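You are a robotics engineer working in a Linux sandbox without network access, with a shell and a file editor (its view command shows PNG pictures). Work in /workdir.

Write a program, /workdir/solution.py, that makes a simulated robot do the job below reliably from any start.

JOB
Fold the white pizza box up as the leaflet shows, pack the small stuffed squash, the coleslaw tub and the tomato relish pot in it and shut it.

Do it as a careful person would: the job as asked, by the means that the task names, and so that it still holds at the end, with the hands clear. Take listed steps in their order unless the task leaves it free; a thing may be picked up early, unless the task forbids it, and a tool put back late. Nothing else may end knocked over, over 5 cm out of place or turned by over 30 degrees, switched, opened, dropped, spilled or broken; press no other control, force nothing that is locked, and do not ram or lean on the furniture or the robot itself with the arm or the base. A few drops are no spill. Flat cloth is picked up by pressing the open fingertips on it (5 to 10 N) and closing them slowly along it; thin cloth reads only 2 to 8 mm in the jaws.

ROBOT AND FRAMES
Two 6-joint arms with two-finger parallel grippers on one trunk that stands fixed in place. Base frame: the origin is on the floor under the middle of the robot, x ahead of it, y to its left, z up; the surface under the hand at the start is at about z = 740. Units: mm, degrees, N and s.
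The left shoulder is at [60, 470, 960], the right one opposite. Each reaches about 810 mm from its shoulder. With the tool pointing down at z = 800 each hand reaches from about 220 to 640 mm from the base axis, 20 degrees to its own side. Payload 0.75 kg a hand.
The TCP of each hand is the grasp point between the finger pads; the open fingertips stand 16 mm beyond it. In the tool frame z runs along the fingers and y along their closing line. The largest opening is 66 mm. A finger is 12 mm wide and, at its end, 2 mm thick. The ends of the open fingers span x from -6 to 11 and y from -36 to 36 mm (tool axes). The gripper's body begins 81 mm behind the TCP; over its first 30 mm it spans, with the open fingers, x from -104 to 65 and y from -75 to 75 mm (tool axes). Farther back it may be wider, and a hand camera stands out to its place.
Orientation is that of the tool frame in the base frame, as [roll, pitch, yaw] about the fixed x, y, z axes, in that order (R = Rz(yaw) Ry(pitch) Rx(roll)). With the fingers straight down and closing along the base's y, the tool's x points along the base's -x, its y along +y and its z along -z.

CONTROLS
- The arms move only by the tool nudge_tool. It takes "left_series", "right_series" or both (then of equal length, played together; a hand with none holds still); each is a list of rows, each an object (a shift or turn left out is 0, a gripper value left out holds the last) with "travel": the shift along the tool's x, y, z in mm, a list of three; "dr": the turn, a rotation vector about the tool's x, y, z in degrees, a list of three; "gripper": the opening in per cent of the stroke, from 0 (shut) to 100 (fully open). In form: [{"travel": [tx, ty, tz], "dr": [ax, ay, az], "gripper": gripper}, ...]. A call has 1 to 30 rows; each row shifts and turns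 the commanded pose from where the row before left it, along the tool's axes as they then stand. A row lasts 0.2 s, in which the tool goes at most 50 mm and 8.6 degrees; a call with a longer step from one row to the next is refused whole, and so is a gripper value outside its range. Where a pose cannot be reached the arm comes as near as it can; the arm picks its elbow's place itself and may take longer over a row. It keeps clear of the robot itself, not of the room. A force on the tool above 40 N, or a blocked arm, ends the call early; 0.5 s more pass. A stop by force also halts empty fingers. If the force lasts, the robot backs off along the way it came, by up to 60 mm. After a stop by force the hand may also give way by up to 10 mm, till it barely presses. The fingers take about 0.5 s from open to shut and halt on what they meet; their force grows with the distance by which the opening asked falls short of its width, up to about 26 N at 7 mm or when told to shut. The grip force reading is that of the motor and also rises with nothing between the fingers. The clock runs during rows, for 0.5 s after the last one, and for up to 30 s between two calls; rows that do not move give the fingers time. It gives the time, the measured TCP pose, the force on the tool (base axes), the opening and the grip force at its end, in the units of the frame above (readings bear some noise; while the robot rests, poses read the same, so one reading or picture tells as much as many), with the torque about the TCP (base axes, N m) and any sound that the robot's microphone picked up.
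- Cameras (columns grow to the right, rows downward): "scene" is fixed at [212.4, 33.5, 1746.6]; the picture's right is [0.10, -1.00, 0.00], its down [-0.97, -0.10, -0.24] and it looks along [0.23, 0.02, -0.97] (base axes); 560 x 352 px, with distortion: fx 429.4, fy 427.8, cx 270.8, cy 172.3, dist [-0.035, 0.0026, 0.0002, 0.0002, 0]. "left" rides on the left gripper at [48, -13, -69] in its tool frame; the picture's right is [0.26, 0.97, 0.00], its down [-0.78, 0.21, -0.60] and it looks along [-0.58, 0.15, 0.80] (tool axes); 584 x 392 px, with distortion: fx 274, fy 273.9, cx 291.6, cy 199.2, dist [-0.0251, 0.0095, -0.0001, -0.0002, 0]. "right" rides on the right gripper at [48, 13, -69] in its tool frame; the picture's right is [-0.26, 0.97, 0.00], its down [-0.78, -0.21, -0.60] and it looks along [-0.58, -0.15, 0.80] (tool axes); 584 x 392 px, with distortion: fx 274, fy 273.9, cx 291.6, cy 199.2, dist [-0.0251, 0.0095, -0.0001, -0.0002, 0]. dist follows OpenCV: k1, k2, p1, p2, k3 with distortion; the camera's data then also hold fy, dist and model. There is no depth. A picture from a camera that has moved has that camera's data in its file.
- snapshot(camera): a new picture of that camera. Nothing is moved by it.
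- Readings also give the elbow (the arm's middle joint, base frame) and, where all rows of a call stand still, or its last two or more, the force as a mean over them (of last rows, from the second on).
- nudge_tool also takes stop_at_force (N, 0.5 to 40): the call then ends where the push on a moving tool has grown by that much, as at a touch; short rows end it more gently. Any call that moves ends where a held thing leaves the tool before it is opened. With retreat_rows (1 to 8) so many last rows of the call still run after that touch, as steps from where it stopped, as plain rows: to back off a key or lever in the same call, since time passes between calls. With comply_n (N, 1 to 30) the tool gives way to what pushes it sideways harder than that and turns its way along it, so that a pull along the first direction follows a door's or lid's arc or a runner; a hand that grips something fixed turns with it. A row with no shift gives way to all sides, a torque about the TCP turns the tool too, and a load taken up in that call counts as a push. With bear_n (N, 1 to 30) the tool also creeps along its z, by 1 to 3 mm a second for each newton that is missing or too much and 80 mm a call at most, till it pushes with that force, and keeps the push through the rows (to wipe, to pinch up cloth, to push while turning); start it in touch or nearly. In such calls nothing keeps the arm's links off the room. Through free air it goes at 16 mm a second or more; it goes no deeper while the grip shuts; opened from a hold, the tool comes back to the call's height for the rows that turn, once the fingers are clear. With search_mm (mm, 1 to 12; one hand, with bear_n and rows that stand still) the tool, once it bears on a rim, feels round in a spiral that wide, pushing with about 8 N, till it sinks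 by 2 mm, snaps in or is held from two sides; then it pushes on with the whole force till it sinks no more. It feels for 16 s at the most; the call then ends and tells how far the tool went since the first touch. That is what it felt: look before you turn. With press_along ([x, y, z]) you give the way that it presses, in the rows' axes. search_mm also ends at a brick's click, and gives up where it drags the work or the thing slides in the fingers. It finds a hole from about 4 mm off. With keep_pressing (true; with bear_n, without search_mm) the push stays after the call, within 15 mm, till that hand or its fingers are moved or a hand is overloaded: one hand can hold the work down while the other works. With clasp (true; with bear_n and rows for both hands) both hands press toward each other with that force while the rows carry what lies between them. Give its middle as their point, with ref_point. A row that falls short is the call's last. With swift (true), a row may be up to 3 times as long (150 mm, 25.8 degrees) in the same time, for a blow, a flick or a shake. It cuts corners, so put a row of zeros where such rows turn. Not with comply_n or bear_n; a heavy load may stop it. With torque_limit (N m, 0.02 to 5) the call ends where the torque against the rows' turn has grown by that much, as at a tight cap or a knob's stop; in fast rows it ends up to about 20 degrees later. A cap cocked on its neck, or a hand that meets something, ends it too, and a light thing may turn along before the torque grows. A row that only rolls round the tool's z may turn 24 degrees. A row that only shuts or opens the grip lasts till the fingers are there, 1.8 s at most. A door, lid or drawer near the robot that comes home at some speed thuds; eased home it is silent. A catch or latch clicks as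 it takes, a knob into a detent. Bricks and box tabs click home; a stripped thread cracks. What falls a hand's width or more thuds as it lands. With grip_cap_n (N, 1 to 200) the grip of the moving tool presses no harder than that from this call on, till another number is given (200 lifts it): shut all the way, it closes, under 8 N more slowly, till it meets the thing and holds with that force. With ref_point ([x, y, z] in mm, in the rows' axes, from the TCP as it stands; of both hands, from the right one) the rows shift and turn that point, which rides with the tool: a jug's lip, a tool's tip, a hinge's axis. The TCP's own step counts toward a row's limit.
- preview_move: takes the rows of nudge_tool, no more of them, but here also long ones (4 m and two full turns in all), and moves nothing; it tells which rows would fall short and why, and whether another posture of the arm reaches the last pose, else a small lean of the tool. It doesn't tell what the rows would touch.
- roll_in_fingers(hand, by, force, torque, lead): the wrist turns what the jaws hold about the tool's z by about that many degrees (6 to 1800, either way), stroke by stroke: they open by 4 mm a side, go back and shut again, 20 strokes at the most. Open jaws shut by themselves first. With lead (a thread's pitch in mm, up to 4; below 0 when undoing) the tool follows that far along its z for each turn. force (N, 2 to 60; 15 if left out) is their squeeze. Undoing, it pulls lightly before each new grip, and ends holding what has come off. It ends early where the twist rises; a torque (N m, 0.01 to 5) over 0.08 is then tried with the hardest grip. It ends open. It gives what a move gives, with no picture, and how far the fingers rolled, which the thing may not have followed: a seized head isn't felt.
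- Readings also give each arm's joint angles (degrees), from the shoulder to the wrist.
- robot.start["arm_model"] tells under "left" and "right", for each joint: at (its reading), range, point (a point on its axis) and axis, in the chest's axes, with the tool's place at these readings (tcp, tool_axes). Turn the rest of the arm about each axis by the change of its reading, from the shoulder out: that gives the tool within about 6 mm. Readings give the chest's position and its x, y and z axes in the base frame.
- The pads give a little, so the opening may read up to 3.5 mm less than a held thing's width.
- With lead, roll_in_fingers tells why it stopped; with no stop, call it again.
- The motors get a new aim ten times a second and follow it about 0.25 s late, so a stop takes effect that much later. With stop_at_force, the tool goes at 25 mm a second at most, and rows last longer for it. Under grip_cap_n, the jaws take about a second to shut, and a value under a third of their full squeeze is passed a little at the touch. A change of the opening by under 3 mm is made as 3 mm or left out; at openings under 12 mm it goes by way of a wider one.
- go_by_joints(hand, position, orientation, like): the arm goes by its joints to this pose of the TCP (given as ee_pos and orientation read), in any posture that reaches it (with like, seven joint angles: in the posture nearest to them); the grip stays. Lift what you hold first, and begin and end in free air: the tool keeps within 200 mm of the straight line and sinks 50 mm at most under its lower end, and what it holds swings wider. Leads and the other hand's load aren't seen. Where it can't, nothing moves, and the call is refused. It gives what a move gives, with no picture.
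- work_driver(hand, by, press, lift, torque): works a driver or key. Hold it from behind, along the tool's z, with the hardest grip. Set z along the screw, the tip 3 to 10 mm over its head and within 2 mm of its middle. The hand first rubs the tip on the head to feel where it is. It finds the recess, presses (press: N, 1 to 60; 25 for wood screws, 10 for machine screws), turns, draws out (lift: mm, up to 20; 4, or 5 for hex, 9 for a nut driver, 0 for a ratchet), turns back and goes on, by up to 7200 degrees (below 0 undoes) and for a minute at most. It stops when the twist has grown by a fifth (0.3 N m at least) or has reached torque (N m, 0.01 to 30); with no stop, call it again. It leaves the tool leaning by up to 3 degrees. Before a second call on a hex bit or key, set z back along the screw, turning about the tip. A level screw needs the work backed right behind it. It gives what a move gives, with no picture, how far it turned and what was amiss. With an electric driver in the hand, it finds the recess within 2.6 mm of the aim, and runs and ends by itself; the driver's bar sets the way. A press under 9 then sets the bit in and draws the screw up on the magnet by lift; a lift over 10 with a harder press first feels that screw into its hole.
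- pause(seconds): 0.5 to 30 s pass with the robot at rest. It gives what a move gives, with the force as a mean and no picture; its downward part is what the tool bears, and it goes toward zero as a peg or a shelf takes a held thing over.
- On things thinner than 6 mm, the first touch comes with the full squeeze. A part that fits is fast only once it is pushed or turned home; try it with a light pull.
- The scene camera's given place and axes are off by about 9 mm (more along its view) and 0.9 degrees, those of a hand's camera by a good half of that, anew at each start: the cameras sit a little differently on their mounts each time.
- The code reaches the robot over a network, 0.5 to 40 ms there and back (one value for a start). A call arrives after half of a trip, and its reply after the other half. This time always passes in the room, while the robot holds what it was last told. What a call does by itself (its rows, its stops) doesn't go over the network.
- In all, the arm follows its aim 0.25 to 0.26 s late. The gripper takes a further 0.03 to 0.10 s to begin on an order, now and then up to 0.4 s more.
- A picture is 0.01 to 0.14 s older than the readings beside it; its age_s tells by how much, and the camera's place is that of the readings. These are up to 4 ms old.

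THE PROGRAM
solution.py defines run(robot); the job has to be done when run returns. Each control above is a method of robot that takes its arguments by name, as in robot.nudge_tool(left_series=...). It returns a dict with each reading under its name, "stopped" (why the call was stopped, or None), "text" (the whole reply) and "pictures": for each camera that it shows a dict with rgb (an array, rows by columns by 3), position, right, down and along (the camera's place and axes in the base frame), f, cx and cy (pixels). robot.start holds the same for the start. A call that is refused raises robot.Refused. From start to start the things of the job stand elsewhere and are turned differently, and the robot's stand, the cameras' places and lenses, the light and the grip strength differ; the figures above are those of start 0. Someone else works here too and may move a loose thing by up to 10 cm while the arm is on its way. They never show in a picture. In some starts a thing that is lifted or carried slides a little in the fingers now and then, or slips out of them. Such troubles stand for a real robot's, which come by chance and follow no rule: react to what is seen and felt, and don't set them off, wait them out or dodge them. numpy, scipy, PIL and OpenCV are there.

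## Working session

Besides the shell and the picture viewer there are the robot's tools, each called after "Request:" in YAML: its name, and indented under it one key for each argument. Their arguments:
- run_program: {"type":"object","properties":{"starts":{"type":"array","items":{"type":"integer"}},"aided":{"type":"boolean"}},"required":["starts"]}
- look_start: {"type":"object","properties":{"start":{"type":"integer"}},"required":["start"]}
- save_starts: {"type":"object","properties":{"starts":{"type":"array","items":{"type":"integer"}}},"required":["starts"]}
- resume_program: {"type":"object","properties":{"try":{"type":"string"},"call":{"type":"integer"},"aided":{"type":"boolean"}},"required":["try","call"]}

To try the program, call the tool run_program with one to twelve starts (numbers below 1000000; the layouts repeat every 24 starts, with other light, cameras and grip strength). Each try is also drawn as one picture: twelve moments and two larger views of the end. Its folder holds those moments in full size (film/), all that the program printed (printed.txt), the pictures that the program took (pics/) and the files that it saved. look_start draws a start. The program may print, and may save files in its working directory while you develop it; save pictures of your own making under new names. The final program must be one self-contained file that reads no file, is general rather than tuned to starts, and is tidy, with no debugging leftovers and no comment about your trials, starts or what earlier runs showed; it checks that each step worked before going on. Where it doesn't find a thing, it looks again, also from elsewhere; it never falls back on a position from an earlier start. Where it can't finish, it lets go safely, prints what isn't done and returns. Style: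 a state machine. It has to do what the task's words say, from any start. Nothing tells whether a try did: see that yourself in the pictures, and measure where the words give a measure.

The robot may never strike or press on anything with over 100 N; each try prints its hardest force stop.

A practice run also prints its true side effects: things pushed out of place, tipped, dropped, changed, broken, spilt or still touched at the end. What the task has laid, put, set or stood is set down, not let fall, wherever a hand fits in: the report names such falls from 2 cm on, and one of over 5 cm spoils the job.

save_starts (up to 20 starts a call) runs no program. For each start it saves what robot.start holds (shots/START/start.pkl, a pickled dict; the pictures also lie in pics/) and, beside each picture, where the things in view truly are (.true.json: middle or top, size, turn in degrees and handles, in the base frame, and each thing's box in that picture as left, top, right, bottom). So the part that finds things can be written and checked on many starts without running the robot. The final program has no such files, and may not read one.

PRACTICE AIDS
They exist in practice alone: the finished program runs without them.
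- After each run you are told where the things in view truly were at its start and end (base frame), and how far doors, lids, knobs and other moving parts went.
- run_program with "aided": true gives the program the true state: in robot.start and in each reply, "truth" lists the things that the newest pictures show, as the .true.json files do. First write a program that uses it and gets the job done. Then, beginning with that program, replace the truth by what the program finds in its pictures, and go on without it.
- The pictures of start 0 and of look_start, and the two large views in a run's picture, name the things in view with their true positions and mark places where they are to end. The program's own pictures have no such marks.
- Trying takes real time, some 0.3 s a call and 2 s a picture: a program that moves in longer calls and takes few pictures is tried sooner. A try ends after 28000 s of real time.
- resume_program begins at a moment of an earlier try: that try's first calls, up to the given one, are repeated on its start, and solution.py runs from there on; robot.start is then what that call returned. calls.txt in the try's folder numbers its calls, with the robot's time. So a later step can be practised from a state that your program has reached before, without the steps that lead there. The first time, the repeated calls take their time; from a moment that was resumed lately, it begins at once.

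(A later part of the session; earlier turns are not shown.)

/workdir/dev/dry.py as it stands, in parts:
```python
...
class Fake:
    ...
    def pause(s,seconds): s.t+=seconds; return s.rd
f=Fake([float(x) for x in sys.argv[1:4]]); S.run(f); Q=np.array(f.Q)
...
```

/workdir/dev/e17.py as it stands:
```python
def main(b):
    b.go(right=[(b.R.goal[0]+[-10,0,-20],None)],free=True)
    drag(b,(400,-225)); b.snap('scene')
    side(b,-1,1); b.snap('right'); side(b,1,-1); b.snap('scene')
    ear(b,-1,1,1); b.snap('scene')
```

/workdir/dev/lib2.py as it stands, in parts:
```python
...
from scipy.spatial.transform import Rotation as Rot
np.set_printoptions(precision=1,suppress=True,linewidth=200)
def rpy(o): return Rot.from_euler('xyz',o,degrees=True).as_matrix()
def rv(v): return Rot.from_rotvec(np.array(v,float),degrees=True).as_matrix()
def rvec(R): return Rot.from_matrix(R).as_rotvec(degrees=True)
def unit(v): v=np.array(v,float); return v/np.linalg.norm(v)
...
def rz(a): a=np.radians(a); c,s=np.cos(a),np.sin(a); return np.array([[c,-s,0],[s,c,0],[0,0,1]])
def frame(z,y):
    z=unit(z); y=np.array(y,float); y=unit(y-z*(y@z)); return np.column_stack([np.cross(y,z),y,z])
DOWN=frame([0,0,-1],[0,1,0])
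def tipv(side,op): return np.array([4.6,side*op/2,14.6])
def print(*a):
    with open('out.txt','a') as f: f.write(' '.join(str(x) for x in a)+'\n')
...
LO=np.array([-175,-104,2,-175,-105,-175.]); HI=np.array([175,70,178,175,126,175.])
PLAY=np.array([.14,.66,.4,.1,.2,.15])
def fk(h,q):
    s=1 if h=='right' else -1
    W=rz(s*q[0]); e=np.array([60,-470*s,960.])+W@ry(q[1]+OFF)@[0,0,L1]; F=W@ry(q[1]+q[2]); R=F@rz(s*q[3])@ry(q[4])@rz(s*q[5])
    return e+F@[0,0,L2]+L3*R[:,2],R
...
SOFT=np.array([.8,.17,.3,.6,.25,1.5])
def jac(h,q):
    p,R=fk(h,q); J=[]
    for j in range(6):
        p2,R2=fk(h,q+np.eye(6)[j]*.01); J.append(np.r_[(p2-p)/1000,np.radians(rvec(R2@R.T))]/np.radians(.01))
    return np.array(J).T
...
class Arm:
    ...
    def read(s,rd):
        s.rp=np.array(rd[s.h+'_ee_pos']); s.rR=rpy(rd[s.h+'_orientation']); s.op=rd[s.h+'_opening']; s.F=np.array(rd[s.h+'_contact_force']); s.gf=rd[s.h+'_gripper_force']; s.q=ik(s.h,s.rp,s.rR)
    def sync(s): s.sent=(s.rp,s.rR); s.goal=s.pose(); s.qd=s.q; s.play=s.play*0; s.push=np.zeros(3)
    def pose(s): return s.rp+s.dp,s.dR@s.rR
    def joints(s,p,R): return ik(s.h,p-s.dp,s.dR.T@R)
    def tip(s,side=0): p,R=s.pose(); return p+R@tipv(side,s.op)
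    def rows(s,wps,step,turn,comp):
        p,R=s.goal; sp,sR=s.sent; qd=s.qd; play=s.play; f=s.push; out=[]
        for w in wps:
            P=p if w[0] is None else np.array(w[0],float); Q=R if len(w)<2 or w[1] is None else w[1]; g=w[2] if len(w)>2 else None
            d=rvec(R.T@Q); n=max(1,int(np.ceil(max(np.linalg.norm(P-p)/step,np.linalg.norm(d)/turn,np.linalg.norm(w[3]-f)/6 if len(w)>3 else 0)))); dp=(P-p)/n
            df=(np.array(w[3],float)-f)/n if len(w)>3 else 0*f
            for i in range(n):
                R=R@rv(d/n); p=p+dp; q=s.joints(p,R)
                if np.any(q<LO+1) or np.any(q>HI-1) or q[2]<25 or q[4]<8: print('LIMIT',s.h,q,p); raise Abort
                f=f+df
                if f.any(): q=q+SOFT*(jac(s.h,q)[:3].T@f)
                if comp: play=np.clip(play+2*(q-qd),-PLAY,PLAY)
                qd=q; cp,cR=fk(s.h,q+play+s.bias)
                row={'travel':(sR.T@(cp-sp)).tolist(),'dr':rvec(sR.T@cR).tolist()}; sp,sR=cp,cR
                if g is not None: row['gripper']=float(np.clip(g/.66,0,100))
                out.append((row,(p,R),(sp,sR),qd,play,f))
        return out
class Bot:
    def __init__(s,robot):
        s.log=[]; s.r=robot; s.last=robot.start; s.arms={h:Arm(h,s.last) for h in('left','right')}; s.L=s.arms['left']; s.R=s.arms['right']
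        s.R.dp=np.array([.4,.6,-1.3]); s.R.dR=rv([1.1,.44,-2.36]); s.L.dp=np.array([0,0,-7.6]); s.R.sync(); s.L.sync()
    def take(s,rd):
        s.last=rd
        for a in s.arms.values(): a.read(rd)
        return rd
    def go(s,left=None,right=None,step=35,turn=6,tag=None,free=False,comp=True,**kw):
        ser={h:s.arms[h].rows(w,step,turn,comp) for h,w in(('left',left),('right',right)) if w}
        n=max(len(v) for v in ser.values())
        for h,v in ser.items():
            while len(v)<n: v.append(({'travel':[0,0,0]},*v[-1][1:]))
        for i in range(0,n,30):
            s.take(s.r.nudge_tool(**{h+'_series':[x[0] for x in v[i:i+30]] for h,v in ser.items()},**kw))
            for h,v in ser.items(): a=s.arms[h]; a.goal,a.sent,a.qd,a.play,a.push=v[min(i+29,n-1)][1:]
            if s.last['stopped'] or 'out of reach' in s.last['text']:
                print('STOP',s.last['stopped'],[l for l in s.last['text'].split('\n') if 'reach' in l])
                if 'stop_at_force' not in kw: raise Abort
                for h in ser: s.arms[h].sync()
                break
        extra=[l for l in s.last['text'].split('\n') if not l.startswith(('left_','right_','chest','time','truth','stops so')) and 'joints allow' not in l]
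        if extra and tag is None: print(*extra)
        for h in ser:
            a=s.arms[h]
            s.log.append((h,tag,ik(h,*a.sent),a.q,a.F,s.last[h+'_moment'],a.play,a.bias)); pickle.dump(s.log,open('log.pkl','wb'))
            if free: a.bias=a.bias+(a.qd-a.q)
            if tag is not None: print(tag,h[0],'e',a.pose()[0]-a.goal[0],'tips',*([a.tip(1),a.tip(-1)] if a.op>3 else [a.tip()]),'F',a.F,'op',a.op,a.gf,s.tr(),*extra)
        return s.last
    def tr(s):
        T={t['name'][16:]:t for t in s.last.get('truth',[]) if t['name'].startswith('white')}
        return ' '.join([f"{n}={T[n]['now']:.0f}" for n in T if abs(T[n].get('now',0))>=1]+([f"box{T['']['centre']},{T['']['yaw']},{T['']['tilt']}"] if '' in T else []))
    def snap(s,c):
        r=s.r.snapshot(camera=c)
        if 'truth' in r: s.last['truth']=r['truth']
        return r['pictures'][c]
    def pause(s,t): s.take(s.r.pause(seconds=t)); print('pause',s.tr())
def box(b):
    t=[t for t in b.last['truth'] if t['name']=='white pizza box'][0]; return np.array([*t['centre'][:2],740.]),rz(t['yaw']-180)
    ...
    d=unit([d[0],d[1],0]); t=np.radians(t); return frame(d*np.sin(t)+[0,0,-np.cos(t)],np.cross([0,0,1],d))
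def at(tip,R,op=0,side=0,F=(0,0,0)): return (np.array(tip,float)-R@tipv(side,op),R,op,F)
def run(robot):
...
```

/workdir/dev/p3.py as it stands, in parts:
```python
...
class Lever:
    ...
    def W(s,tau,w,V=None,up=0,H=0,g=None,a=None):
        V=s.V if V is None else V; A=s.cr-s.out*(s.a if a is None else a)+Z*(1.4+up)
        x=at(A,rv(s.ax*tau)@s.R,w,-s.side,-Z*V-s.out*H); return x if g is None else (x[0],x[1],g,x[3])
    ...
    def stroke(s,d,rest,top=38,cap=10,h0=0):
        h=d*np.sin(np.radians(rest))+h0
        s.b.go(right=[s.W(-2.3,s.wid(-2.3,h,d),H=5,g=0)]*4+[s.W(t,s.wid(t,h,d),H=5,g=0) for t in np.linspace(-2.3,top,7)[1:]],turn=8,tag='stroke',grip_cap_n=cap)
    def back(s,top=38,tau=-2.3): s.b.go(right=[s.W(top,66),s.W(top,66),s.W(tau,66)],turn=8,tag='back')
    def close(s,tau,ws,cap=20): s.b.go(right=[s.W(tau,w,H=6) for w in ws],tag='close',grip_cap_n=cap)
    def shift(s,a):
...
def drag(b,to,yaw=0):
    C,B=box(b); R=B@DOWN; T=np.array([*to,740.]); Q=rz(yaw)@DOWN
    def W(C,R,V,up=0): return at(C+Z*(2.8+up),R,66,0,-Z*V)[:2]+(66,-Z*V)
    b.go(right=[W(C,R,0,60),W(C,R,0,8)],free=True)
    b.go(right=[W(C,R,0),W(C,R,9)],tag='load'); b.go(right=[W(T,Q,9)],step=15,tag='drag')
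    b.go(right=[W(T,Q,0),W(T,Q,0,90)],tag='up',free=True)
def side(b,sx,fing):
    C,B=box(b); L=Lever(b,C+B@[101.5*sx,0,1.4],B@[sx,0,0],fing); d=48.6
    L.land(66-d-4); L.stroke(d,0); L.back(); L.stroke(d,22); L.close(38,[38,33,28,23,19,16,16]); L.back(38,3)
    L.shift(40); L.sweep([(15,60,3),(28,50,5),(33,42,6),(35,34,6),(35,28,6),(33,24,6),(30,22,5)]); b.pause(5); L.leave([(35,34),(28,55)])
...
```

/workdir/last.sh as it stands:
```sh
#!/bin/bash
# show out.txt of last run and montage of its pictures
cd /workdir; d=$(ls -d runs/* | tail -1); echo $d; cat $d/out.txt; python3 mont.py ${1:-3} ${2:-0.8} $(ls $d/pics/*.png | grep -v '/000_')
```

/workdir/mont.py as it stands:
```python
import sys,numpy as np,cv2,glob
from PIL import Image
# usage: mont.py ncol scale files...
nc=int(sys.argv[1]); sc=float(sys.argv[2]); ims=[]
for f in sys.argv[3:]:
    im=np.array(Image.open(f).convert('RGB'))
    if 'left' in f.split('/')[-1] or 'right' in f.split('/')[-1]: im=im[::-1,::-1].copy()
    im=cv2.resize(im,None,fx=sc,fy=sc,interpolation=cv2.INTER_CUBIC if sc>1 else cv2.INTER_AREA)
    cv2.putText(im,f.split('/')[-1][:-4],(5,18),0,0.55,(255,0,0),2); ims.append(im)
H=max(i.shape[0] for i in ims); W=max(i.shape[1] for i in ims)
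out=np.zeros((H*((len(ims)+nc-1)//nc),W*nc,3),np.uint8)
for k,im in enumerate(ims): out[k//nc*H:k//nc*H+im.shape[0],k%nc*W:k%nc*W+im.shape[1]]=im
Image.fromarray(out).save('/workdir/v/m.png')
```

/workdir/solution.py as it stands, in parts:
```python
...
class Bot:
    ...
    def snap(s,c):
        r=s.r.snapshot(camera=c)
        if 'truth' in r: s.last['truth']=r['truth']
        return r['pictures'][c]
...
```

Request:
run_program:
  starts: [12]
  aided: true

```text
start 12: the program ran to its end; ended at 22 s after 13 calls; force stops 1, the hardest at 40 N; side effects: none; picture: runs/028_start12/film.png
truly, at the start (base frame, mm): white pizza box middle [422.0, -164.0, 741.0], turned -180.0 degrees; small stuffed squash middle [593.0, 152.0, 768.0], turned -86.0 degrees; white pizza box inside top [422.0, -165.0, 743.0], turned -180.0 degrees; coleslaw tub middle [473.0, 145.0, 769.0], turned -86.0 degrees; tomato relish pot middle [396.0, 140.0, 765.0], turned -86.0 degrees; cherry cheese board middle [518.0, 147.0, 745.0], turned -86.0 degrees; white pizza box right side middle [296.0, -164.0, 741.0], turned to -0.0 degrees (shut 90.0, open 0.0); white pizza box back wall middle [422.0, -275.0, 741.0], turned to -0.0 degrees (shut 90.0, open 0.0); white pizza box front wall middle [422.0, -53.0, 741.0], turned to -0.0 degrees (shut 90.0, open 0.0); white pizza box right back ear middle [296.0, -275.0, 741.0], turned to 0.0 degrees (shut 90.0, open 0.0); white pizza box right front ear middle [296.0, -52.0, 741.0], turned to -0.0 degrees (shut 90.0, open 0.0); white pizza box wall top middle [421.0, -25.0, 741.0], turned to -0.0 degrees (shut 90.0, open 0.0); white pizza box left side middle [548.0, -163.0, 741.0], turned to 0.0 degrees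 (shut 90.0, open 0.0); white pizza box inner wall middle [421.0, 3.0, 741.0], turned to -0.0 degrees (shut 90.0, open 0.0); white pizza box left back ear middle [548.0, -274.0, 741.0], turned to 0.0 degrees (shut 90.0, open 0.0); white pizza box left front ear middle [548.0, -51.0, 741.0], turned to -0.0 degrees (shut 90.0, open 0.0)
truly, at the end (base frame, mm): white pizza box middle [418.0, -202.0, 741.0], turned -180.0 degrees; small stuffed squash middle [593.0, 152.0, 768.0], turned -86.0 degrees; coleslaw tub middle [473.0, 145.0, 769.0], turned -86.0 degrees; tomato relish pot middle [396.0, 140.0, 765.0], turned -86.0 degrees; white pizza box right side middle [296.0, -203.0, 755.0], turned to 32.2 degrees (shut 90.0, open 0.0); white pizza box right front ear middle [296.0, -90.0, 755.0], turned to 0.0 degrees (shut 90.0, open 0.0); white pizza box right back ear middle [297.0, -313.0, 755.0], turned to 0.2 degrees (shut 90.0, open 0.0); white pizza box front wall middle [418.0, -91.0, 742.0], turned to 0.4 degrees (shut 90.0, open 0.0); white pizza box back wall middle [419.0, -313.0, 742.0], turned to 0.1 degrees (shut 90.0, open 0.0); white pizza box wall top middle [418.0, -63.0, 742.0], turned to 0.0 degrees (shut 90.0, open 0.0); white pizza box inner wall middle [418.0, -36.0, 742.0], turned to 0.0 degrees (shut 90.0, open 0.0); white pizza box left side middle [545.0, -202.0, 742.0], turned to 0.2 degrees (shut 90.0, open 0.0); white pizza box lid middle [419.0, -419.0, 742.0], turned to -0.1 degrees (shut 90.0, open 0.0); cherry cheese board middle [518.0, 147.0, 745.0], turned -86.0 degrees; white pizza box left front ear middle [544.0, -89.0, 742.0], turned to -0.0 degrees (shut 90.0, open 0.0); white pizza box left back ear middle [545.0, -313.0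, 742.0], turned to 0.2 degrees (shut 90.0, open 0.0)
truly, parts that move: white pizza box right side turns from 90 (shut) to 0 (open) degrees: -0 at the start, -0 to 70.1 on the way, 32.2 at the end; white pizza box back wall turns from 90 (shut) to 0 (open) degrees: -0 at the start, -0 to 0.1 on the way, 0.1 at the end; white pizza box front wall turns from 90 (shut) to 0 (open) degrees: -0 at the start, -0 to 0.4 on the way, 0.4 at the end; white pizza box right back ear turns from 90 (shut) to 0 (open) degrees: 0 at the start, 0 to 0.2 on the way, 0.2 at the end; white pizza box right front ear turns from 90 (shut) to 0 (open) degrees: -0 at the start, -0 to -0 on the way, 0 at the end; white pizza box wall top turns from 90 (shut) to 0 (open) degrees: -0 at the start, -0 to -0 on the way, 0 at the end; white pizza box left side turns from 90 (shut) to 0 (open) degrees: 0 at the start, 0 to 0.2 on the way, 0.2 at the end; white pizza box inner wall turns from 90 (shut) to 0 (open) degrees: -0 at the start, -0 to -0 on the way, 0 at the end
```

```bash
cd /workdir; ./last.sh 2 1 | sed 's/right front ear=-1 //; s/right back ear=-1 //'
```

```text
runs/028_start12
load r e [-0.4 -1.3 -0.4] tips [ 421.7 -132.6  742.3] [ 421.5 -198.1  742.5] F [-1.  -0.9 14.2] op 65.5 0.0 box[422.0, -164.0, 741.0],-180.0,0
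drag r e [-2.4  7.1  0. ] tips [ 397.1 -185.3  743. ] [ 398.3 -250.4  742.5] F [4.1 4.8 6.2] op 65.1 0.0 box[404.0, -202.0, 741.0],-179.0,0
up r e [-0.4 -1.1 -3.1] tips [ 399.5 -193.2  829.7] [ 399.7 -259.1  829.7] F [-0.3 -0.7 -2. ] op 65.9 0.0 box[404.0, -203.0, 741.0],-179.0,0
load r e [-0.7 -1.3  0. ] tips [ 249.4 -206.9  740.1] [ 315.2 -205.7  742.9] F [ 1.5  4.  25.5] op 65.9 0.0 box[404.0, -203.0, 741.0],-179.0,0
stroke r e [ 0.3 -4.5 -1.3] tips [ 272.3 -209.8  776.2] [ 314.5 -208.8  742.3] F [-5.9 -4.5 20.7] op 54.2 5.9 right side=51 box[404.0, -203.0, 741.0],-179.0,0
back r e [-3.9 -1.6  0.2] tips [ 246.3 -207.4  740.6] [ 311.7 -205.8  742.8] F [2.6 5.1 9.9] op 65.5 0.2 right side=20 box[404.0, -203.0, 741.0],-179.0,0
stroke r e [-2.3 -5.2 -1.2] tips [ 276.6 -210.4  771. ] [ 312.4 -209.4  742. ] F [-8.3 -3.9 24. ] op 46.0 8.1 right side=70 box[403.0, -203.0, 741.0],-179.0,0
STOP stopped in row 7 (right hand): the force on the tool passed its limit at 40 N (the readings are from after the stop); the commanded pose is now the measured one []
```

```bash
cd /workdir; python3 - <<'EOF'
s=open('dev/p3.py').read()
s=s.replace("L.stroke(d,22); L.close(38,[38,33,28,23,19,16,16]); L.back(38,3)","L.stroke(d,21); L.back(); L.stroke(d,32); L.close(38,[34,29,24,20,17,17]); L.back(38,3)")
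s=s.replace("s.W(tau,w,H=6) for w in ws],tag='close'","s.W(tau,w,20,H=5) for w in ws],tag='close'").replace("def close(s,tau,ws,cap=20)","def close(s,tau,ws,cap=14)")
s=s.replace("W(C,R,9)","W(C,R,14)").replace("W(T,Q,9)","W(T,Q,14)")
open('dev/p3.py','w').write(s)
EOF
cat dev/lib2.py dev/p3.py dev/e17.py > solution.py; python3 dev/dry.py 400 -225 0
```

```text
t 94.20000000000047 qmin [ 28.1  10.   66.4 -85.7  21.5 -67.5] qmax [ 50.8  53.  127.2  18.9  78.7  80.5] maxstep [ 3.7  7.2 10.2 30.7  9.9 32.9]
```

Request:
run_program:
  starts: [12]
  aided: true

```text
start 12: the program ran to its end; ended at 29 s after 16 calls; force stops 1, the hardest at 40 N; side effects: supper box right side is still touched; picture: runs/029_start12/film.png
truly, at the start (base frame, mm): white pizza box middle [422.0, -164.0, 741.0], turned -180.0 degrees; small stuffed squash middle [593.0, 152.0, 768.0], turned -86.0 degrees; white pizza box inside top [422.0, -165.0, 743.0], turned -180.0 degrees; coleslaw tub middle [473.0, 145.0, 769.0], turned -86.0 degrees; tomato relish pot middle [396.0, 140.0, 765.0], turned -86.0 degrees; cherry cheese board middle [518.0, 147.0, 745.0], turned -86.0 degrees; white pizza box right side middle [296.0, -164.0, 741.0], turned to -0.0 degrees (shut 90.0, open 0.0); white pizza box back wall middle [422.0, -275.0, 741.0], turned to -0.0 degrees (shut 90.0, open 0.0); white pizza box front wall middle [422.0, -53.0, 741.0], turned to -0.0 degrees (shut 90.0, open 0.0); white pizza box right back ear middle [296.0, -275.0, 741.0], turned to 0.0 degrees (shut 90.0, open 0.0); white pizza box right front ear middle [296.0, -52.0, 741.0], turned to -0.0 degrees (shut 90.0, open 0.0); white pizza box wall top middle [421.0, -25.0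, 741.0], turned to -0.0 degrees (shut 90.0, open 0.0); white pizza box left side middle [548.0, -163.0, 741.0], turned to 0.0 degrees (shut 90.0, open 0.0); white pizza box inner wall middle [421.0, 3.0, 741.0], turned to -0.0 degrees (shut 90.0, open 0.0); white pizza box left back ear middle [548.0, -274.0, 741.0], turned to 0.0 degrees (shut 90.0, open 0.0); white pizza box left front ear middle [548.0, -51.0, 741.0], turned to -0.0 degrees (shut 90.0, open 0.0)
truly, at the end (base frame, mm): white pizza box middle [411.0, -206.0, 741.0], turned -180.0 degrees; small stuffed squash middle [593.0, 152.0, 768.0], turned -86.0 degrees; coleslaw tub middle [473.0, 145.0, 769.0], turned -86.0 degrees; tomato relish pot middle [396.0, 140.0, 765.0], turned -86.0 degrees; white pizza box right side middle [297.0, -207.0, 763.0], turned to 59.8 degrees (shut 90.0, open 0.0); white pizza box right front ear middle [296.0, -94.0, 763.0], turned to 0.0 degrees (shut 90.0, open 0.0); white pizza box right back ear middle [298.0, -318.0, 763.0], turned to 0.3 degrees (shut 90.0, open 0.0); white pizza box front wall middle [410.0, -95.0, 742.0], turned to 0.8 degrees (shut 90.0, open 0.0); white pizza box back wall middle [412.0, -317.0, 742.0], turned to 0.1 degrees (shut 90.0, open 0.0); white pizza box wall top middle [410.0, -67.0, 742.0], turned to -0.1 degrees (shut 90.0, open 0.0); white pizza box inner wall middle [410.0, -40.0, 743.0], turned to -0.0 degrees (shut 90.0, open 0.0); white pizza box left side middle [537.0, -205.0, 742.0], turned to 0.4 degrees (shut 90.0, open 0.0); white pizza box lid middle [413.0, -423.0, 742.0], turned to -0.1 degrees (shut 90.0, open 0.0); white pizza box left front ear middle [536.0, -93.0, 742.0], turned to 0.4 degrees (shut 90.0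, open 0.0); white pizza box left back ear middle [538.0, -316.0, 742.0], turned to 0.3 degrees (shut 90.0, open 0.0); cherry cheese board middle [518.0, 147.0, 745.0], turned -86.0 degrees
truly, parts that move: white pizza box right side turns from 90 (shut) to 0 (open) degrees: -0 at the start, -0 to 113.1 on the way, 59.8 at the end; white pizza box back wall turns from 90 (shut) to 0 (open) degrees: -0 at the start, -0 to 0.1 on the way, 0.1 at the end; white pizza box front wall turns from 90 (shut) to 0 (open) degrees: -0 at the start, -0 to 0.8 on the way, 0.8 at the end; white pizza box right back ear turns from 90 (shut) to 0 (open) degrees: 0 at the start, 0 to 0.3 on the way, 0.3 at the end; white pizza box right front ear turns from 90 (shut) to 0 (open) degrees: -0 at the start, -0 to -0 on the way, 0 at the end; white pizza box wall top turns from 90 (shut) to 0 (open) degrees: -0 at the start, -0.1 to -0 on the way, -0.1 at the end; white pizza box left side turns from 90 (shut) to 0 (open) degrees: 0 at the start, 0 to 0.4 on the way, 0.4 at the end; white pizza box inner wall turns from 90 (shut) to 0 (open) degrees: -0 at the start, -0 to -0 on the way, -0 at the end
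```

```bash
cd /workdir; ./last.sh 2 1 | sed 's/right front ear=-1 //; s/right back ear=-1 //'
```

```text
runs/029_start12
load r e [-0.5 -1.4 -0.4] tips [ 421.6 -132.6  742.4] [ 421.3 -198.1  742.4] F [ 0.3 -0.2 17.4] op 65.5 0.0 box[422.0, -164.0, 741.0],-180.0,0
drag r e [-3.7  8.3 -0.2] tips [ 396.  -183.8  742.6] [ 396.7 -249.7  742.5] F [ 3.6  6.  10.1] op 65.9 0.0 box[401.0, -206.0, 741.0],-179.0,0
up r e [-0.2 -1.  -3.5] tips [ 399.6 -193.1  829.3] [ 399.9 -259.   829.3] F [-0.3 -0.7 -2.2] op 65.9 0.0 box[401.0, -207.0, 741.0],-179.0,0
load r e [-0.6 -0.8 -0.2] tips [ 246.5 -210.5  739.9] [ 312.3 -209.2  742.7] F [ 2.   3.7 28. ] op 65.9 0.0 box[401.0, -207.0, 741.0],-179.0,0
stroke r e [-0.  -3.8 -1.4] tips [ 269.3 -213.2  775.9] [ 311.  -212.3  742.5] F [-5.5 -2.9 20.4] op 53.4 5.8 right side=50 box[401.0, -207.0, 741.0],-178.0,0
back r e [-4.5 -1.2  0.2] tips [ 242.5 -211.4  740.6] [ 308.4 -209.3  742.8] F [ 2.8  4.9 10.7] op 65.9 0.0 right side=20 box[401.0, -207.0, 741.0],-178.0,0
stroke r e [-3.2 -4.6 -1.3] tips [ 272.9 -214.1  770.9] [ 307.9 -212.8  742.2] F [-8.8 -2.7 23.1] op 45.2 8.5 right side=69 box[400.0, -207.0, 741.0],-178.0,0
back r e [-5.4 -0.4  0.3] tips [ 241.6 -210.5  740.8] [ 307.4 -208.6  742.9] F [ 1.9  5.5 10.5] op 65.9 0.1 right side=31 box[402.0, -207.0, 741.0],-178.0,0
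stroke r e [-1.6 -4.4 -3.2] tips [ 282.8 -213.6  762.1] [ 307.4 -213.   742.3] F [-5.2 -3.5 18.9] op 31.6 0.2 right side=92 box[401.0, -208.0, 741.0],-178.0,0
close r e [-4.3 -3.7 -1.7] tips [ 295.9 -212.6  751.2] [ 307.3 -212.3  741.8] F [-8.3 -3.8 17.4] op 14.8 0.0 right side=113 box[401.0, -208.0, 741.0],-178.0,0
STOP stopped in row 2 (right hand): the force on the tool passed its limit at 40 N (the readings are from after the stop); the commanded pose is now the measured one []
```

```bash
cd /workdir; python3 - <<'EOF'
s=open('dev/lib2.py').read()
old=s[s.index("    def rows(s,wps"):s.index("class Bot:")]
new='''    def rows(s,wps,step,turn,comp):
        p,R=s.goal; sp,sR=s.sent; qd=s.qd; play=s.play; f=s.push; w=s.width; gs=s.grip; out=[]; due=gs
        for x in wps:
            if not isinstance(x,dict): x=dict(tip=(p if x[0] is None else np.array(x[0],float)),R=R if len(x)<2 or x[1] is None else x[1],w=x[2] if len(x)>2 else w,side=None,F=x[3] if len(x)>3 else f,g=None)
            off=(lambda w:tipv(x['side'],w)) if x['side'] is not None else (lambda w:np.zeros(3))
            t=p+R@off(w); d=rvec(R.T@x['R']); F=np.array(x['F'],float)
            n=max(1,int(np.ceil(max(np.linalg.norm(x['tip']-x['R']@off(x['w'])-p)/step,np.linalg.norm(d)/turn,np.linalg.norm(F-f)/7,abs(x['w']-w)/(11 if F.any() or f.any() else 66))-1e-6)))
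            dt,df,dw=(x['tip']-t)/n,(F-f)/n,(x['w']-w)/n
            for i in range(n):
                R=R@rv(d/n); t=t+dt; f=f+df; w+=dw; p=t-R@off(w); q=s.joints(p,R)
                if np.any(q<LO+1) or np.any(q>HI-1) or q[2]<25 or q[4]<8: print('LIMIT',s.h,q,p); raise Abort
                if np.abs(f).max()>1e-6: q=q+SOFT*(jac(s.h,q)[:3].T@f)
                else: f=0*f
                if comp: play=np.clip(play+2*(q-qd),-PLAY,PLAY)
                qd=q; cp,cR=fk(s.h,q+play+s.bias)
                row={'travel':(sR.T@(cp-sp)).tolist(),'dr':rvec(sR.T@cR).tolist()}; sp,sR=cp,cR
                if x['g'] is not None: due=x['g']
                if abs(due-gs)>=3: gs=due; row['gripper']=float(np.clip(gs/.66,0,100))
                due=w if x['g'] is None else x['g']
                out.append((row,(p,R),(sp,sR),qd,play,f,w,gs))
        if abs(due-gs)>=2: out.append(({'travel':[0,0,0],'gripper':float(np.clip(due/.66,0,100))},*out[-1][1:-1],due))
        return out
'''
s=s.replace(old,new)
s=s.replace("s.push=np.zeros(3)\n","s.push=np.zeros(3); s.width=s.grip=s.op\n")
s=s.replace("a.goal,a.sent,a.qd,a.play,a.push=","a.goal,a.sent,a.qd,a.play,a.push,a.width,a.grip=")
s=s.replace("def at(tip,R,op=0,side=0,F=(0,0,0)): return (np.array(tip,float)-R@tipv(side,op),R,op,F)","def at(tip,R,op=0,side=0,F=(0,0,0),g=None): return dict(tip=np.array(tip,float),R=R,w=op,side=side,F=F,g=g)")
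s=s.replace("""f"{n}={T[n]['now']:.0f}" for n in T if abs(T[n].get('now',0))>=1]""","""f"{''.join(x[0] for x in n.split())}={T[n]['now']:.0f}" for n in T if abs(T[n].get('now',0)-s.seen.get(n,0))>=1.5 and s.seen.update({n:T[n]['now']}) is None]""")
s=s.replace("s.log=[];","s.log=[]; s.seen={}; s.shots=[];")
s=s.replace("        return r['pictures'][c]","        s.shots.append((c,r['pictures'][c],{k:v for k,v in s.last.items() if k!='pictures'})); pickle.dump(s.shots,open('shots.pkl','wb'))\n        return r['pictures'][c]")
s=s.replace("""f"box{T['']['centre']},{T['']['yaw']},{T['']['tilt']}"]""","""f"box {T['']['centre'][0]:.0f},{T['']['centre'][1]:.0f},{T['']['centre'][2]:.0f} {T['']['yaw']%360-180:.0f} {T['']['tilt']}"]""")
s=s.replace("np.set_printoptions(precision=1,suppress=True,linewidth=200)","np.set_printoptions(precision=1,suppress=True,linewidth=200,formatter={'float':lambda v:'%.1f'%v})")
open('dev/lib4.py','w').write(s)
EOF
cat > dev/p3.py <<'EOF'
Z=np.array([0,0,1.])
class Lever:
    def __init__(s,b,cr,out,side=1,V=24):
        s.b=b; s.cr=cr; s.out=out; s.ax=np.cross(out,Z); s.R=frame(-Z,out*side); s.side=side; s.V=V; s.a=0
    def W(s,tau,w,V=None,up=0,H=0,g=None,a=None):
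        V=s.V if V is None else V; A=s.cr-s.out*(s.a if a is None else a)+Z*(1.4+up)
        return at(A,rv(s.ax*tau)@s.R,w,-s.side,-Z*V-s.out*H,g)
    def wid(s,tau,h,d):
        t=np.radians(tau); p=np.array([s.a+h*np.sin(t),1.4+h*np.cos(t)]); u=np.array([-np.cos(t),np.sin(t)])
        return -p@u+np.sqrt((p@u)**2-p@p+d*d)-.1*h
    def land(s,a,tau=-2.3,hi=80,o=0):
        s.a=a; b=s.b; g=b.R.goal[0]
        b.go(right=[(np.r_[g[:2],max(g[2],835)],None),s.W(tau,66,0,hi,a=a-o),s.W(tau,66,0,12,a=a-o)],free=True,turn=8)
        b.go(right=[s.W(tau,66,0,6)],free=True)
        b.go(right=[s.W(tau,66,0),s.W(tau,66)],tag='load')
    def stroke(s,d,rest,top=38,cap=10,h0=0):
        h=d*np.sin(np.radians(rest))+h0; t0=0 if rest else -2.3
        s.b.go(right=[s.W(t0,s.wid(t0,h,d),H=5,g=0)]*3+[s.W(t,s.wid(t,h,d),H=5,g=0) for t in np.linspace(t0,top,7)[1:]],turn=8,tag='stroke',grip_cap_n=cap)
    def back(s,top=38,tau=1):
        w=s.b.R.op
        s.b.go(right=[s.W(top,w,18,H=3,g=w+4),s.W(top-7,min(66,w+16),18,H=2),s.W(top-21,66,18,H=2),s.W(tau,66,H=2)],turn=8,tag='back')
    def close(s,tau,ws,cap=14): s.b.go(right=[s.W(tau,w,20,H=5) for w in ws],tag='close',grip_cap_n=cap)
    def shift(s,a):
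        s.b.go(right=[s.W(3,66,0),s.W(3,66,0,6),s.W(3,66,0,6,a=a)],free=True); s.a=a
        s.b.go(right=[s.W(3,66,0),s.W(3,66)],tag='load')
    def sweep(s,pts): s.b.go(right=[s.W(t,w,H=H) for t,w,H in pts],tag='sweep',grip_cap_n=200)
    def leave(s,pts=()):
        s.b.go(right=[s.W(t,w,18) for t,w in pts]+[s.W(3,66,14),s.W(3,66,0),s.W(3,66,0,5,a=s.a-6),s.W(3,66,0,80,a=s.a-6)],turn=8,tag='left',free=True)
def drag(b,to,yaw=0):
    C,B=box(b); R=B@DOWN; T=np.array([*to,740.]); Q=rz(yaw)@DOWN
    def W(C,R,V,up=0): return at(C+Z*(2.8+up),R,66,0,-Z*V)
    b.go(right=[W(C,R,0,60),W(C,R,0,8)],free=True)
    b.go(right=[W(C,R,0),W(C,R,14)],tag='load'); b.go(right=[W(T,Q,14)],step=15,tag='drag')
    b.go(right=[W(T,Q,0),W(T,Q,0,90)],tag='up',free=True)
def side(b,sx,fing):
    C,B=box(b); L=Lever(b,C+B@[101.5*sx,0,1.4],B@[sx,0,0],fing); d=48.6
    L.land(66-d-4); L.stroke(d,0); L.back(); L.stroke(d,21); L.back(); L.stroke(d,32); L.close(38,[29,24,20,17,17]); L.back()
    L.shift(40); L.sweep([(15,60,3),(28,50,5),(33,42,6),(35,34,6),(35,28,6),(33,24,6),(30,22,5)]); b.pause(5); L.leave([(35,34),(28,55)])
def ear(b,sx,sy,fing,A=(-35,17),end=150):
    C,B=box(b); O=C+B@[101.5*sx,83.3*sy,2.8]; u=B@[0,sy,0]; v=B@[-sx,0,0]; A=np.array(A,float); P=O+u*A[0]+v*A[1]
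    z=-unit(Z-u*np.tan(np.radians(10))+v*np.tan(np.radians(4)))
    def W(th,w,V=20,up=0):
        t=np.radians(th); return at(P+Z*up,frame(z,fing*(u*np.cos(t)+v*np.sin(t))),w,-fing,-Z*V)
    def S(ps,r,V=20):
        t=np.radians(ps); e=r*np.array([np.cos(t),np.sin(t)])+3*np.array([np.sin(t),-np.cos(t)])-A
        return W(np.degrees(np.arctan2(e[1],e[0])),min(66,np.linalg.norm(e)),V)
    g=b.R.goal[0]
    b.go(right=[(np.r_[g[:2],max(g[2],835)],None),W(-55,66,0,80),W(-55,66,0,8)],free=True,turn=8)
    b.go(right=[W(-55,66,0),W(-55,66)],tag='load')
    b.go(right=[W(-20,66),S(20,28),S(45,31),S(70,33),S(90,35)],turn=8,tag='ear90',grip_cap_n=200)
    b.go(right=[S(105,36),S(120,37),S(135,38)],turn=8,tag='ear135')
    b.go(right=[S(end,38)],tag='earend'); b.pause(3)
    b.go(right=[S(135,38),S(105,36),S(75,33),S(55,31),S(55,31,0)],turn=8,tag='back')
    b.go(right=[(b.R.goal[0]+Z*80,None,66)],tag='left',free=True)
EOF
cat dev/lib4.py dev/p3.py dev/e17.py > solution.py; python3 dev/dry.py 400 -225 0
```

```text
t 91.40000000000043 qmin [28.1 10.0 66.4 -85.7 21.5 -67.5] qmax [50.8 52.8 127.1 19.0 78.7 80.5] maxstep [3.7 6.4 10.2 27.4 11.2 28.4]
```

Request:
run_program:
  starts: [12]
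  aided: true

```text
start 12: the program ran to its end; ended at 93 s after 42 calls; force stops 0; side effects: supper box right side is still touched; supper box right front ear is still touched; supper box right back ear is still touched; picture: runs/030_start12/film.png
truly, at the start (base frame, mm): white pizza box middle [422.0, -164.0, 741.0], turned -180.0 degrees; small stuffed squash middle [593.0, 152.0, 768.0], turned -86.0 degrees; white pizza box inside top [422.0, -165.0, 743.0], turned -180.0 degrees; coleslaw tub middle [473.0, 145.0, 769.0], turned -86.0 degrees; tomato relish pot middle [396.0, 140.0, 765.0], turned -86.0 degrees; cherry cheese board middle [518.0, 147.0, 745.0], turned -86.0 degrees; white pizza box right side middle [296.0, -164.0, 741.0], turned to -0.0 degrees (shut 90.0, open 0.0); white pizza box back wall middle [422.0, -275.0, 741.0], turned to -0.0 degrees (shut 90.0, open 0.0); white pizza box front wall middle [422.0, -53.0, 741.0], turned to -0.0 degrees (shut 90.0, open 0.0); white pizza box right back ear middle [296.0, -275.0, 741.0], turned to 0.0 degrees (shut 90.0, open 0.0); white pizza box right front ear middle [296.0, -52.0, 741.0], turned to -0.0 degrees (shut 90.0, open 0.0); white pizza box wall top middle [421.0, -25.0, 741.0], turned to -0.0 degrees (shut 90.0, open 0.0); white pizza box left side middle [548.0, -163.0, 741.0], turned to 0.0 degrees (shut 90.0, open 0.0); white pizza box inner wall middle [421.0, 3.0, 741.0], turned to -0.0 degrees (shut 90.0, open 0.0); white pizza box left back ear middle [548.0, -274.0, 741.0], turned to 0.0 degrees (shut 90.0, open 0.0); white pizza box left front ear middle [548.0, -51.0, 741.0], turned to -0.0 degrees (shut 90.0, open 0.0)
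truly, at the end (base frame, mm): white pizza box middle [298.0, -287.0, 742.0], turned 118.0 degrees; small stuffed squash middle [593.0, 152.0, 768.0], turned -86.0 degrees; white pizza box inside top [296.0, -288.0, 743.0], turned 118.0 degrees; coleslaw tub middle [473.0, 145.0, 769.0], turned -86.0 degrees; tomato relish pot middle [396.0, 140.0, 765.0], turned -86.0 degrees; white pizza box right front ear middle [348.0, -173.0, 770.0], turned to 53.2 degrees (shut 90.0, open 0.0); white pizza box right side middle [249.0, -200.0, 760.0], turned to 96.7 degrees (shut 90.0, open 0.0); white pizza box front wall middle [396.0, -235.0, 751.0], turned to -6.7 degrees (shut 90.0, open 0.0); white pizza box wall top middle [420.0, -222.0, 751.0], turned to 1.3 degrees (shut 90.0, open 0.0); white pizza box inner wall middle [444.0, -209.0, 752.0], turned to 1.3 degrees (shut 90.0, open 0.0); white pizza box left front ear middle [446.0, -332.0, 783.0], turned to 0.2 degrees (shut 90.0, open 0.0); white pizza box back wall middle [201.0, -340.0, 728.0], turned to -2.7 degrees (shut 90.0, open 0.0); white pizza box left side middle [347.0, -386.0, 771.0], turned to 66.1 degrees (shut 90.0, open 0.0); cherry cheese board middle [518.0, 147.0, 745.0], turned -86.0 degrees; white pizza box lid middle [109.0, -390.0, 710.0], turned to -1.6 degrees (shut 90.0, open 0.0); pizza box leaflet middle [759.0, -271.0, 873.0], turned -90.0 degrees
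truly, parts that move: white pizza box right side turns from 90 (shut) to 0 (open) degrees: -0 at the start, -0 to 134.2 on the way, 96.7 at the end; white pizza box back wall turns from 90 (shut) to 0 (open) degrees: -0 at the start, -2.7 to 0.2 on the way, -2.7 at the end; white pizza box front wall turns from 90 (shut) to 0 (open) degrees: -0 at the start, -6.7 to 0.5 on the way, -6.7 at the end; white pizza box right back ear turns from 90 (shut) to 0 (open) degrees: 0 at the start, -0.1 to 5.3 on the way, 1.6 at the end; white pizza box right front ear turns from 90 (shut) to 0 (open) degrees: -0 at the start, -0.2 to 53.2 on the way, 53.2 at the end; white pizza box wall top turns from 90 (shut) to 0 (open) degrees: -0 at the start, -0.5 to 1.3 on the way, 1.3 at the end; white pizza box left side turns from 90 (shut) to 0 (open) degrees: 0 at the start, 0 to 117.6 on the way, 66.1 at the end; white pizza box inner wall turns from 90 (shut) to 0 (open) degrees: -0 at the start, -0 to 1.4 on the way, 1.3 at the end
```

```bash
cd /workdir; ./last.sh 2 1
```

```text
runs/030_start12
load r e [-0.5 -1.8 -0.5] tips [421.6 -132.8 742.4] [421.3 -198.7 742.3] F [-0.8 -1.0 18.6] op 65.9 0.0 box 422,-164,741 0 0
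drag r e [-3.5 8.4 -0.1] tips [395.8 -184.1 742.9] [397.2 -249.1 742.5] F [4.4 5.3 8.0] op 65.1 0.0 box 399,-208,741 2 0
up r e [-0.1 -0.2 -2.8] tips [399.7 -192.2 830.1] [399.9 -258.1 829.9] F [-0.3 -0.7 -2.0] op 65.9 0.0 box 400,-209,741 2 0
load r e [-0.7 -1.1 -0.3] tips [245.6 -215.3 739.6] [311.3 -213.1 742.8] F [0.1 3.1 27.0] op 65.9 0.0 box 400,-209,741 2 0
stroke r e [-0.2 -4.3 -1.3] tips [268.1 -218.1 776.1] [310.0 -216.4 742.5] F [-6.4 -4.8 20.7] op 53.8 6.6 rs=51 box 399,-209,741 2 0
back r e [-2.7 -1.4 0.0] tips [243.7 -215.5 744.1] [308.7 -213.6 742.7] F [-0.9 2.7 13.9] op 65.1 0.0 rs=21 box 400,-209,741 2 0
stroke r e [-0.8 -5.8 -0.9] tips [273.6 -219.2 771.7] [310.3 -217.8 742.1] F [-8.1 -4.4 23.0] op 47.2 8.1 rs=67 box 401,-210,741 2 0
back r e [-2.3 -2.0 0.0] tips [244.0 -216.3 744.0] [309.4 -214.1 742.8] F [0.1 3.8 11.9] op 65.5 0.1 rs=30 box 402,-210,741 2 0
stroke r e [-0.9 -5.3 -1.1] tips [280.1 -218.4 766.4] [309.3 -217.5 742.4] F [-5.8 -4.9 18.5] op 37.8 4.4 rs=84 box 402,-210,741 2 0
close r e [-2.7 -4.0 -1.6] tips [296.6 -216.6 751.4] [308.0 -216.2 742.0] F [-7.8 -3.5 18.3] op 14.8 0.0 rs=112 box 403,-210,741 2 0
back r e [-1.4 -0.5 0.0] tips [244.7 -215.0 744.0] [310.5 -212.2 742.7] F [0.8 6.1 8.8] op 65.9 0.0 rs=60 box 407,-209,741 1 0
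load r e [0.8 -0.3 -0.2] tips [273.6 -213.8 745.9] [339.4 -211.4 742.8] F [1.1 2.6 21.6] op 65.9 0.1 box 406,-211,741 2 0
sweep r e [-1.0 -2.6 -0.3] tips [318.2 -214.4 753.8] [337.7 -213.8 742.3] F [-1.3 0.6 13.7] op 22.6 3.7 rs=134 box 406,-211,741 2 0
pause box 406,-211,741 2 0
left r e [-2.1 -0.6 -0.6] tips [264.6 -214.3 825.7] [330.4 -212.0 822.2] F [-0.8 -0.6 -2.4] op 65.9 0.1 rs=78 box 407,-211,741 2 0
load r e [-1.2 -0.4 -0.6] tips [494.1 -208.3 742.2] [559.5 -206.2 739.7] F [8.5 4.3 25.4] op 65.5 0.1 box 407,-211,741 2 0
stroke r e [-9.3 1.9 0.7] tips [486.7 -206.1 744.7] [529.8 -204.1 777.4] F [7.7 2.3 16.8] op 54.2 7.5 ls=47 box 397,-213,741 1 0
back r e [-7.9 -2.0 -1.1] tips [487.0 -210.6 742.4] [552.8 -207.1 742.3] F [-3.5 -2.8 25.9] op 65.9 0.1 ls=21 box 394,-214,741 2 0
stroke r e [-9.5 2.7 0.6] tips [487.0 -205.2 744.8] [522.1 -203.6 771.5] F [7.7 2.8 13.3] op 44.1 5.7 ls=67 box 393,-214,741 2 0
back r e [-6.5 -0.7 -0.9] tips [488.5 -209.3 742.3] [554.4 -205.9 742.8] F [-3.6 -2.5 25.0] op 65.9 0.1 ls=31 box 392,-214,741 2 0
stroke r e [-17.9 2.2 -7.1] tips [488.1 -205.3 744.5] [497.5 -204.8 751.3] F [-2.0 -0.1 14.7] op 11.7 3.7 ls=108 box 389,-215,741 2 0
close r e [-9.8 2.1 1.2] tips [485.7 -205.8 744.4] [498.1 -205.1 753.9] F [1.8 0.1 16.8] op 15.6 0.2 ls=105 box 387,-216,741 2 0
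back r e [-7.2 -1.6 -0.7] tips [487.8 -210.1 742.5] [553.7 -206.7 743.0] F [-2.2 -4.0 24.8] op 65.9 0.0 ls=56 box 387,-216,741 2 0
load r e [-2.4 -0.3 -0.1] tips [466.7 -208.9 742.8] [531.3 -206.9 746.0] F [7.8 3.8 23.5] op 64.7 0.1 box 392,-213,741 1 0
sweep r e [-7.8 0.1 1.9] tips [460.1 -209.0 744.3] [480.4 -207.7 756.0] F [3.9 0.8 16.0] op 23.4 0.2 ls=118 box 385,-217,741 1 0
pause box 385,-217,741 1 0
left r e [-1.6 -1.7 -0.3] tips [472.9 -210.3 822.5] [538.7 -208.1 825.9] F [-0.8 -0.9 -2.6] op 65.9 0.1 ls=67 box 386,-217,741 1 0
load r e [0.3 -1.1 -0.5] tips [246.7 -136.1 752.4] [300.8 -170.9 742.4] F [1.3 0.7 28.8] op 65.1 0.0 box 386,-217,741 1 0
ear90 r e [-8.4 9.9 1.3] tips [306.7 -120.9 750.1] [295.1 -163.3 743.3] F [0.1 6.4 19.5] op 44.5 6.6 rfe=16 rs=111 fw=-5 rbe=5 box 319,-263,744 -43 5
STOP stopped in row 5 (right hand): the arm was blocked (hand on something outside); the commanded pose is now the measured one []
```

```bash
cd /workdir; ls runs/030_start12/film runs/030_start12/pics; cat runs/030_start12/calls.txt | tail -12; python3 mont.py 2 1 runs/030_start12/pics/0*_scene.png runs/030_start12/pics/0[1-9]*_right.png
```

```text
runs/030_start12/film:
00_0s.png
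01_5s.png
02_13s.png
03_20s.png
04_32s.png
05_42s.png
06_53s.png
07_60s.png
08_72s.png
09_80s.png
10_91s.png
11_93s.png

runs/030_start12/pics:
000_left.json
000_left.png
000_right.json
000_right.png
000_scene.json
000_scene.png
007_scene.json
007_scene.png
028_right.json
028_right.png
050_scene.json
050_scene.png
31 65.9 s nudge_tool
32 68.2 s nudge_tool
33 70.0 s nudge_tool
34 71.5 s nudge_tool
35 74.3 s nudge_tool
36 79.8 s pause
37 83.2 s nudge_tool
38 83.2 s snapshot
39 86.0 s nudge_tool
40 87.3 s nudge_tool
41 91.2 s nudge_tool
42 93.1 s nudge_tool
```

View /workdir/runs/030_start12/film.png

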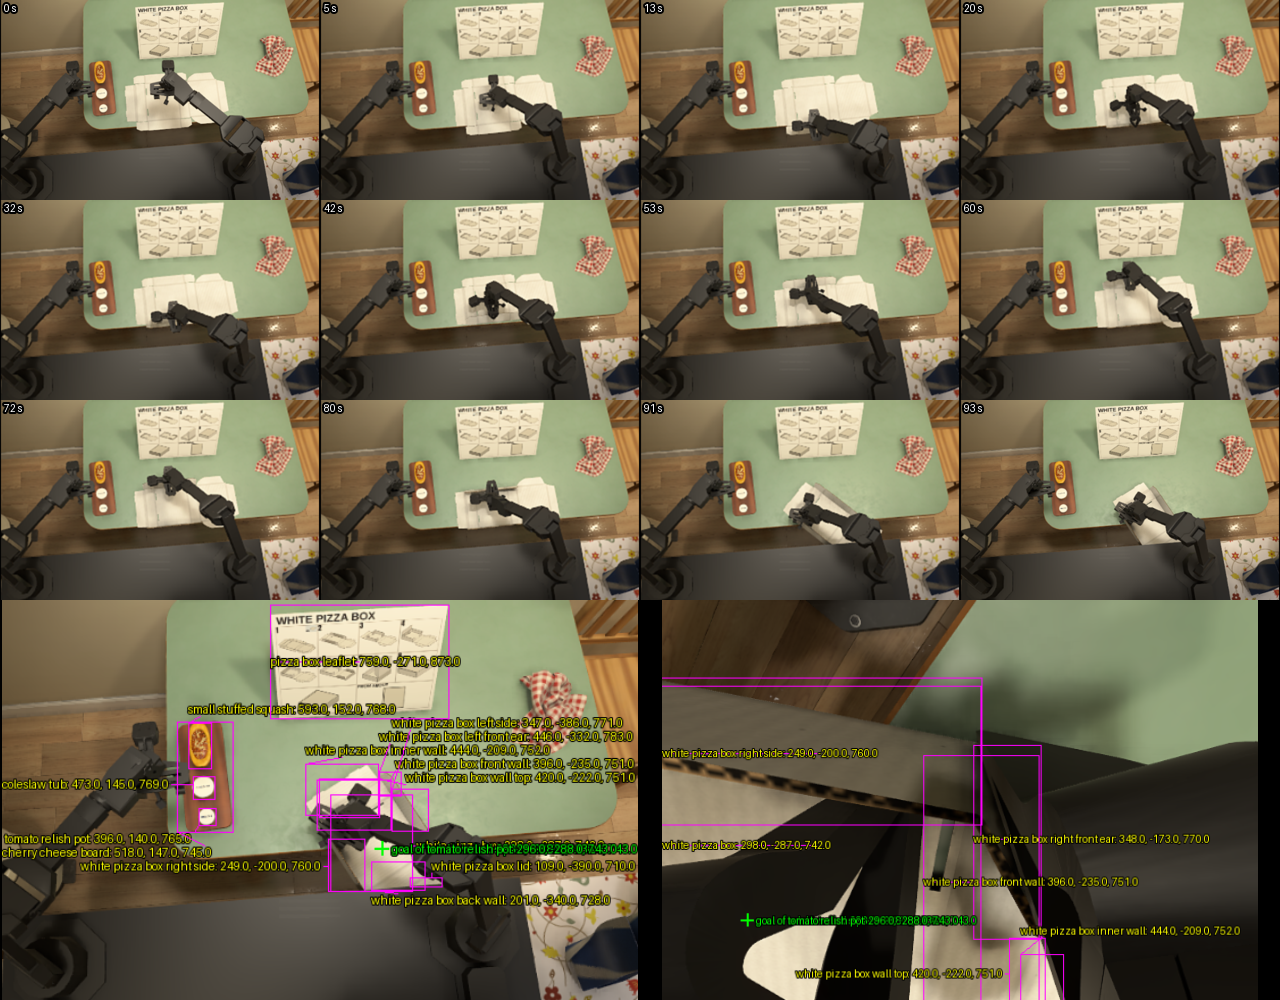

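```bash
cd /workdir; cat > dev/e18.py <<'EOF'
def main(b):
    b.snap('scene'); b.go(right=[(b.R.goal[0]+[-10,0,20],None)],free=True)
    drag(b,(440,-235))
    sx,sy,fing=-1,1,1
    C,B=box(b); O=C+B@[101.5*sx,83.3*sy,2.8]; u=B@[0,sy,0]; v=B@[-sx,0,0]; A=np.array((-35,20.)); P=O+u*A[0]+v*A[1]
    z=-unit(Z-u*np.tan(np.radians(10))+v*np.tan(np.radians(4)))
    def W(th,w,V=20,up=0):
        t=np.radians(th); return at(P+Z*up,frame(z,fing*(u*np.cos(t)+v*np.sin(t))),w,-fing,-Z*V)
    b.go(right=[W(-65,66,0,80),W(-65,66,0,8)],free=True,turn=8)
    b.go(right=[W(-65,66,0),W(-65,66)],tag='load')
    for th in(-55,-45,-35,-25,-15,-5): b.go(right=[W(th,66)],tag='th%d'%th)
    b.go(right=[W(-30,66),W(-30,66,0),W(-30,66,0,80)],tag='up')
EOF
cat dev/lib4.py dev/p3.py dev/e18.py > solution.py
```

```text
(no output)
```

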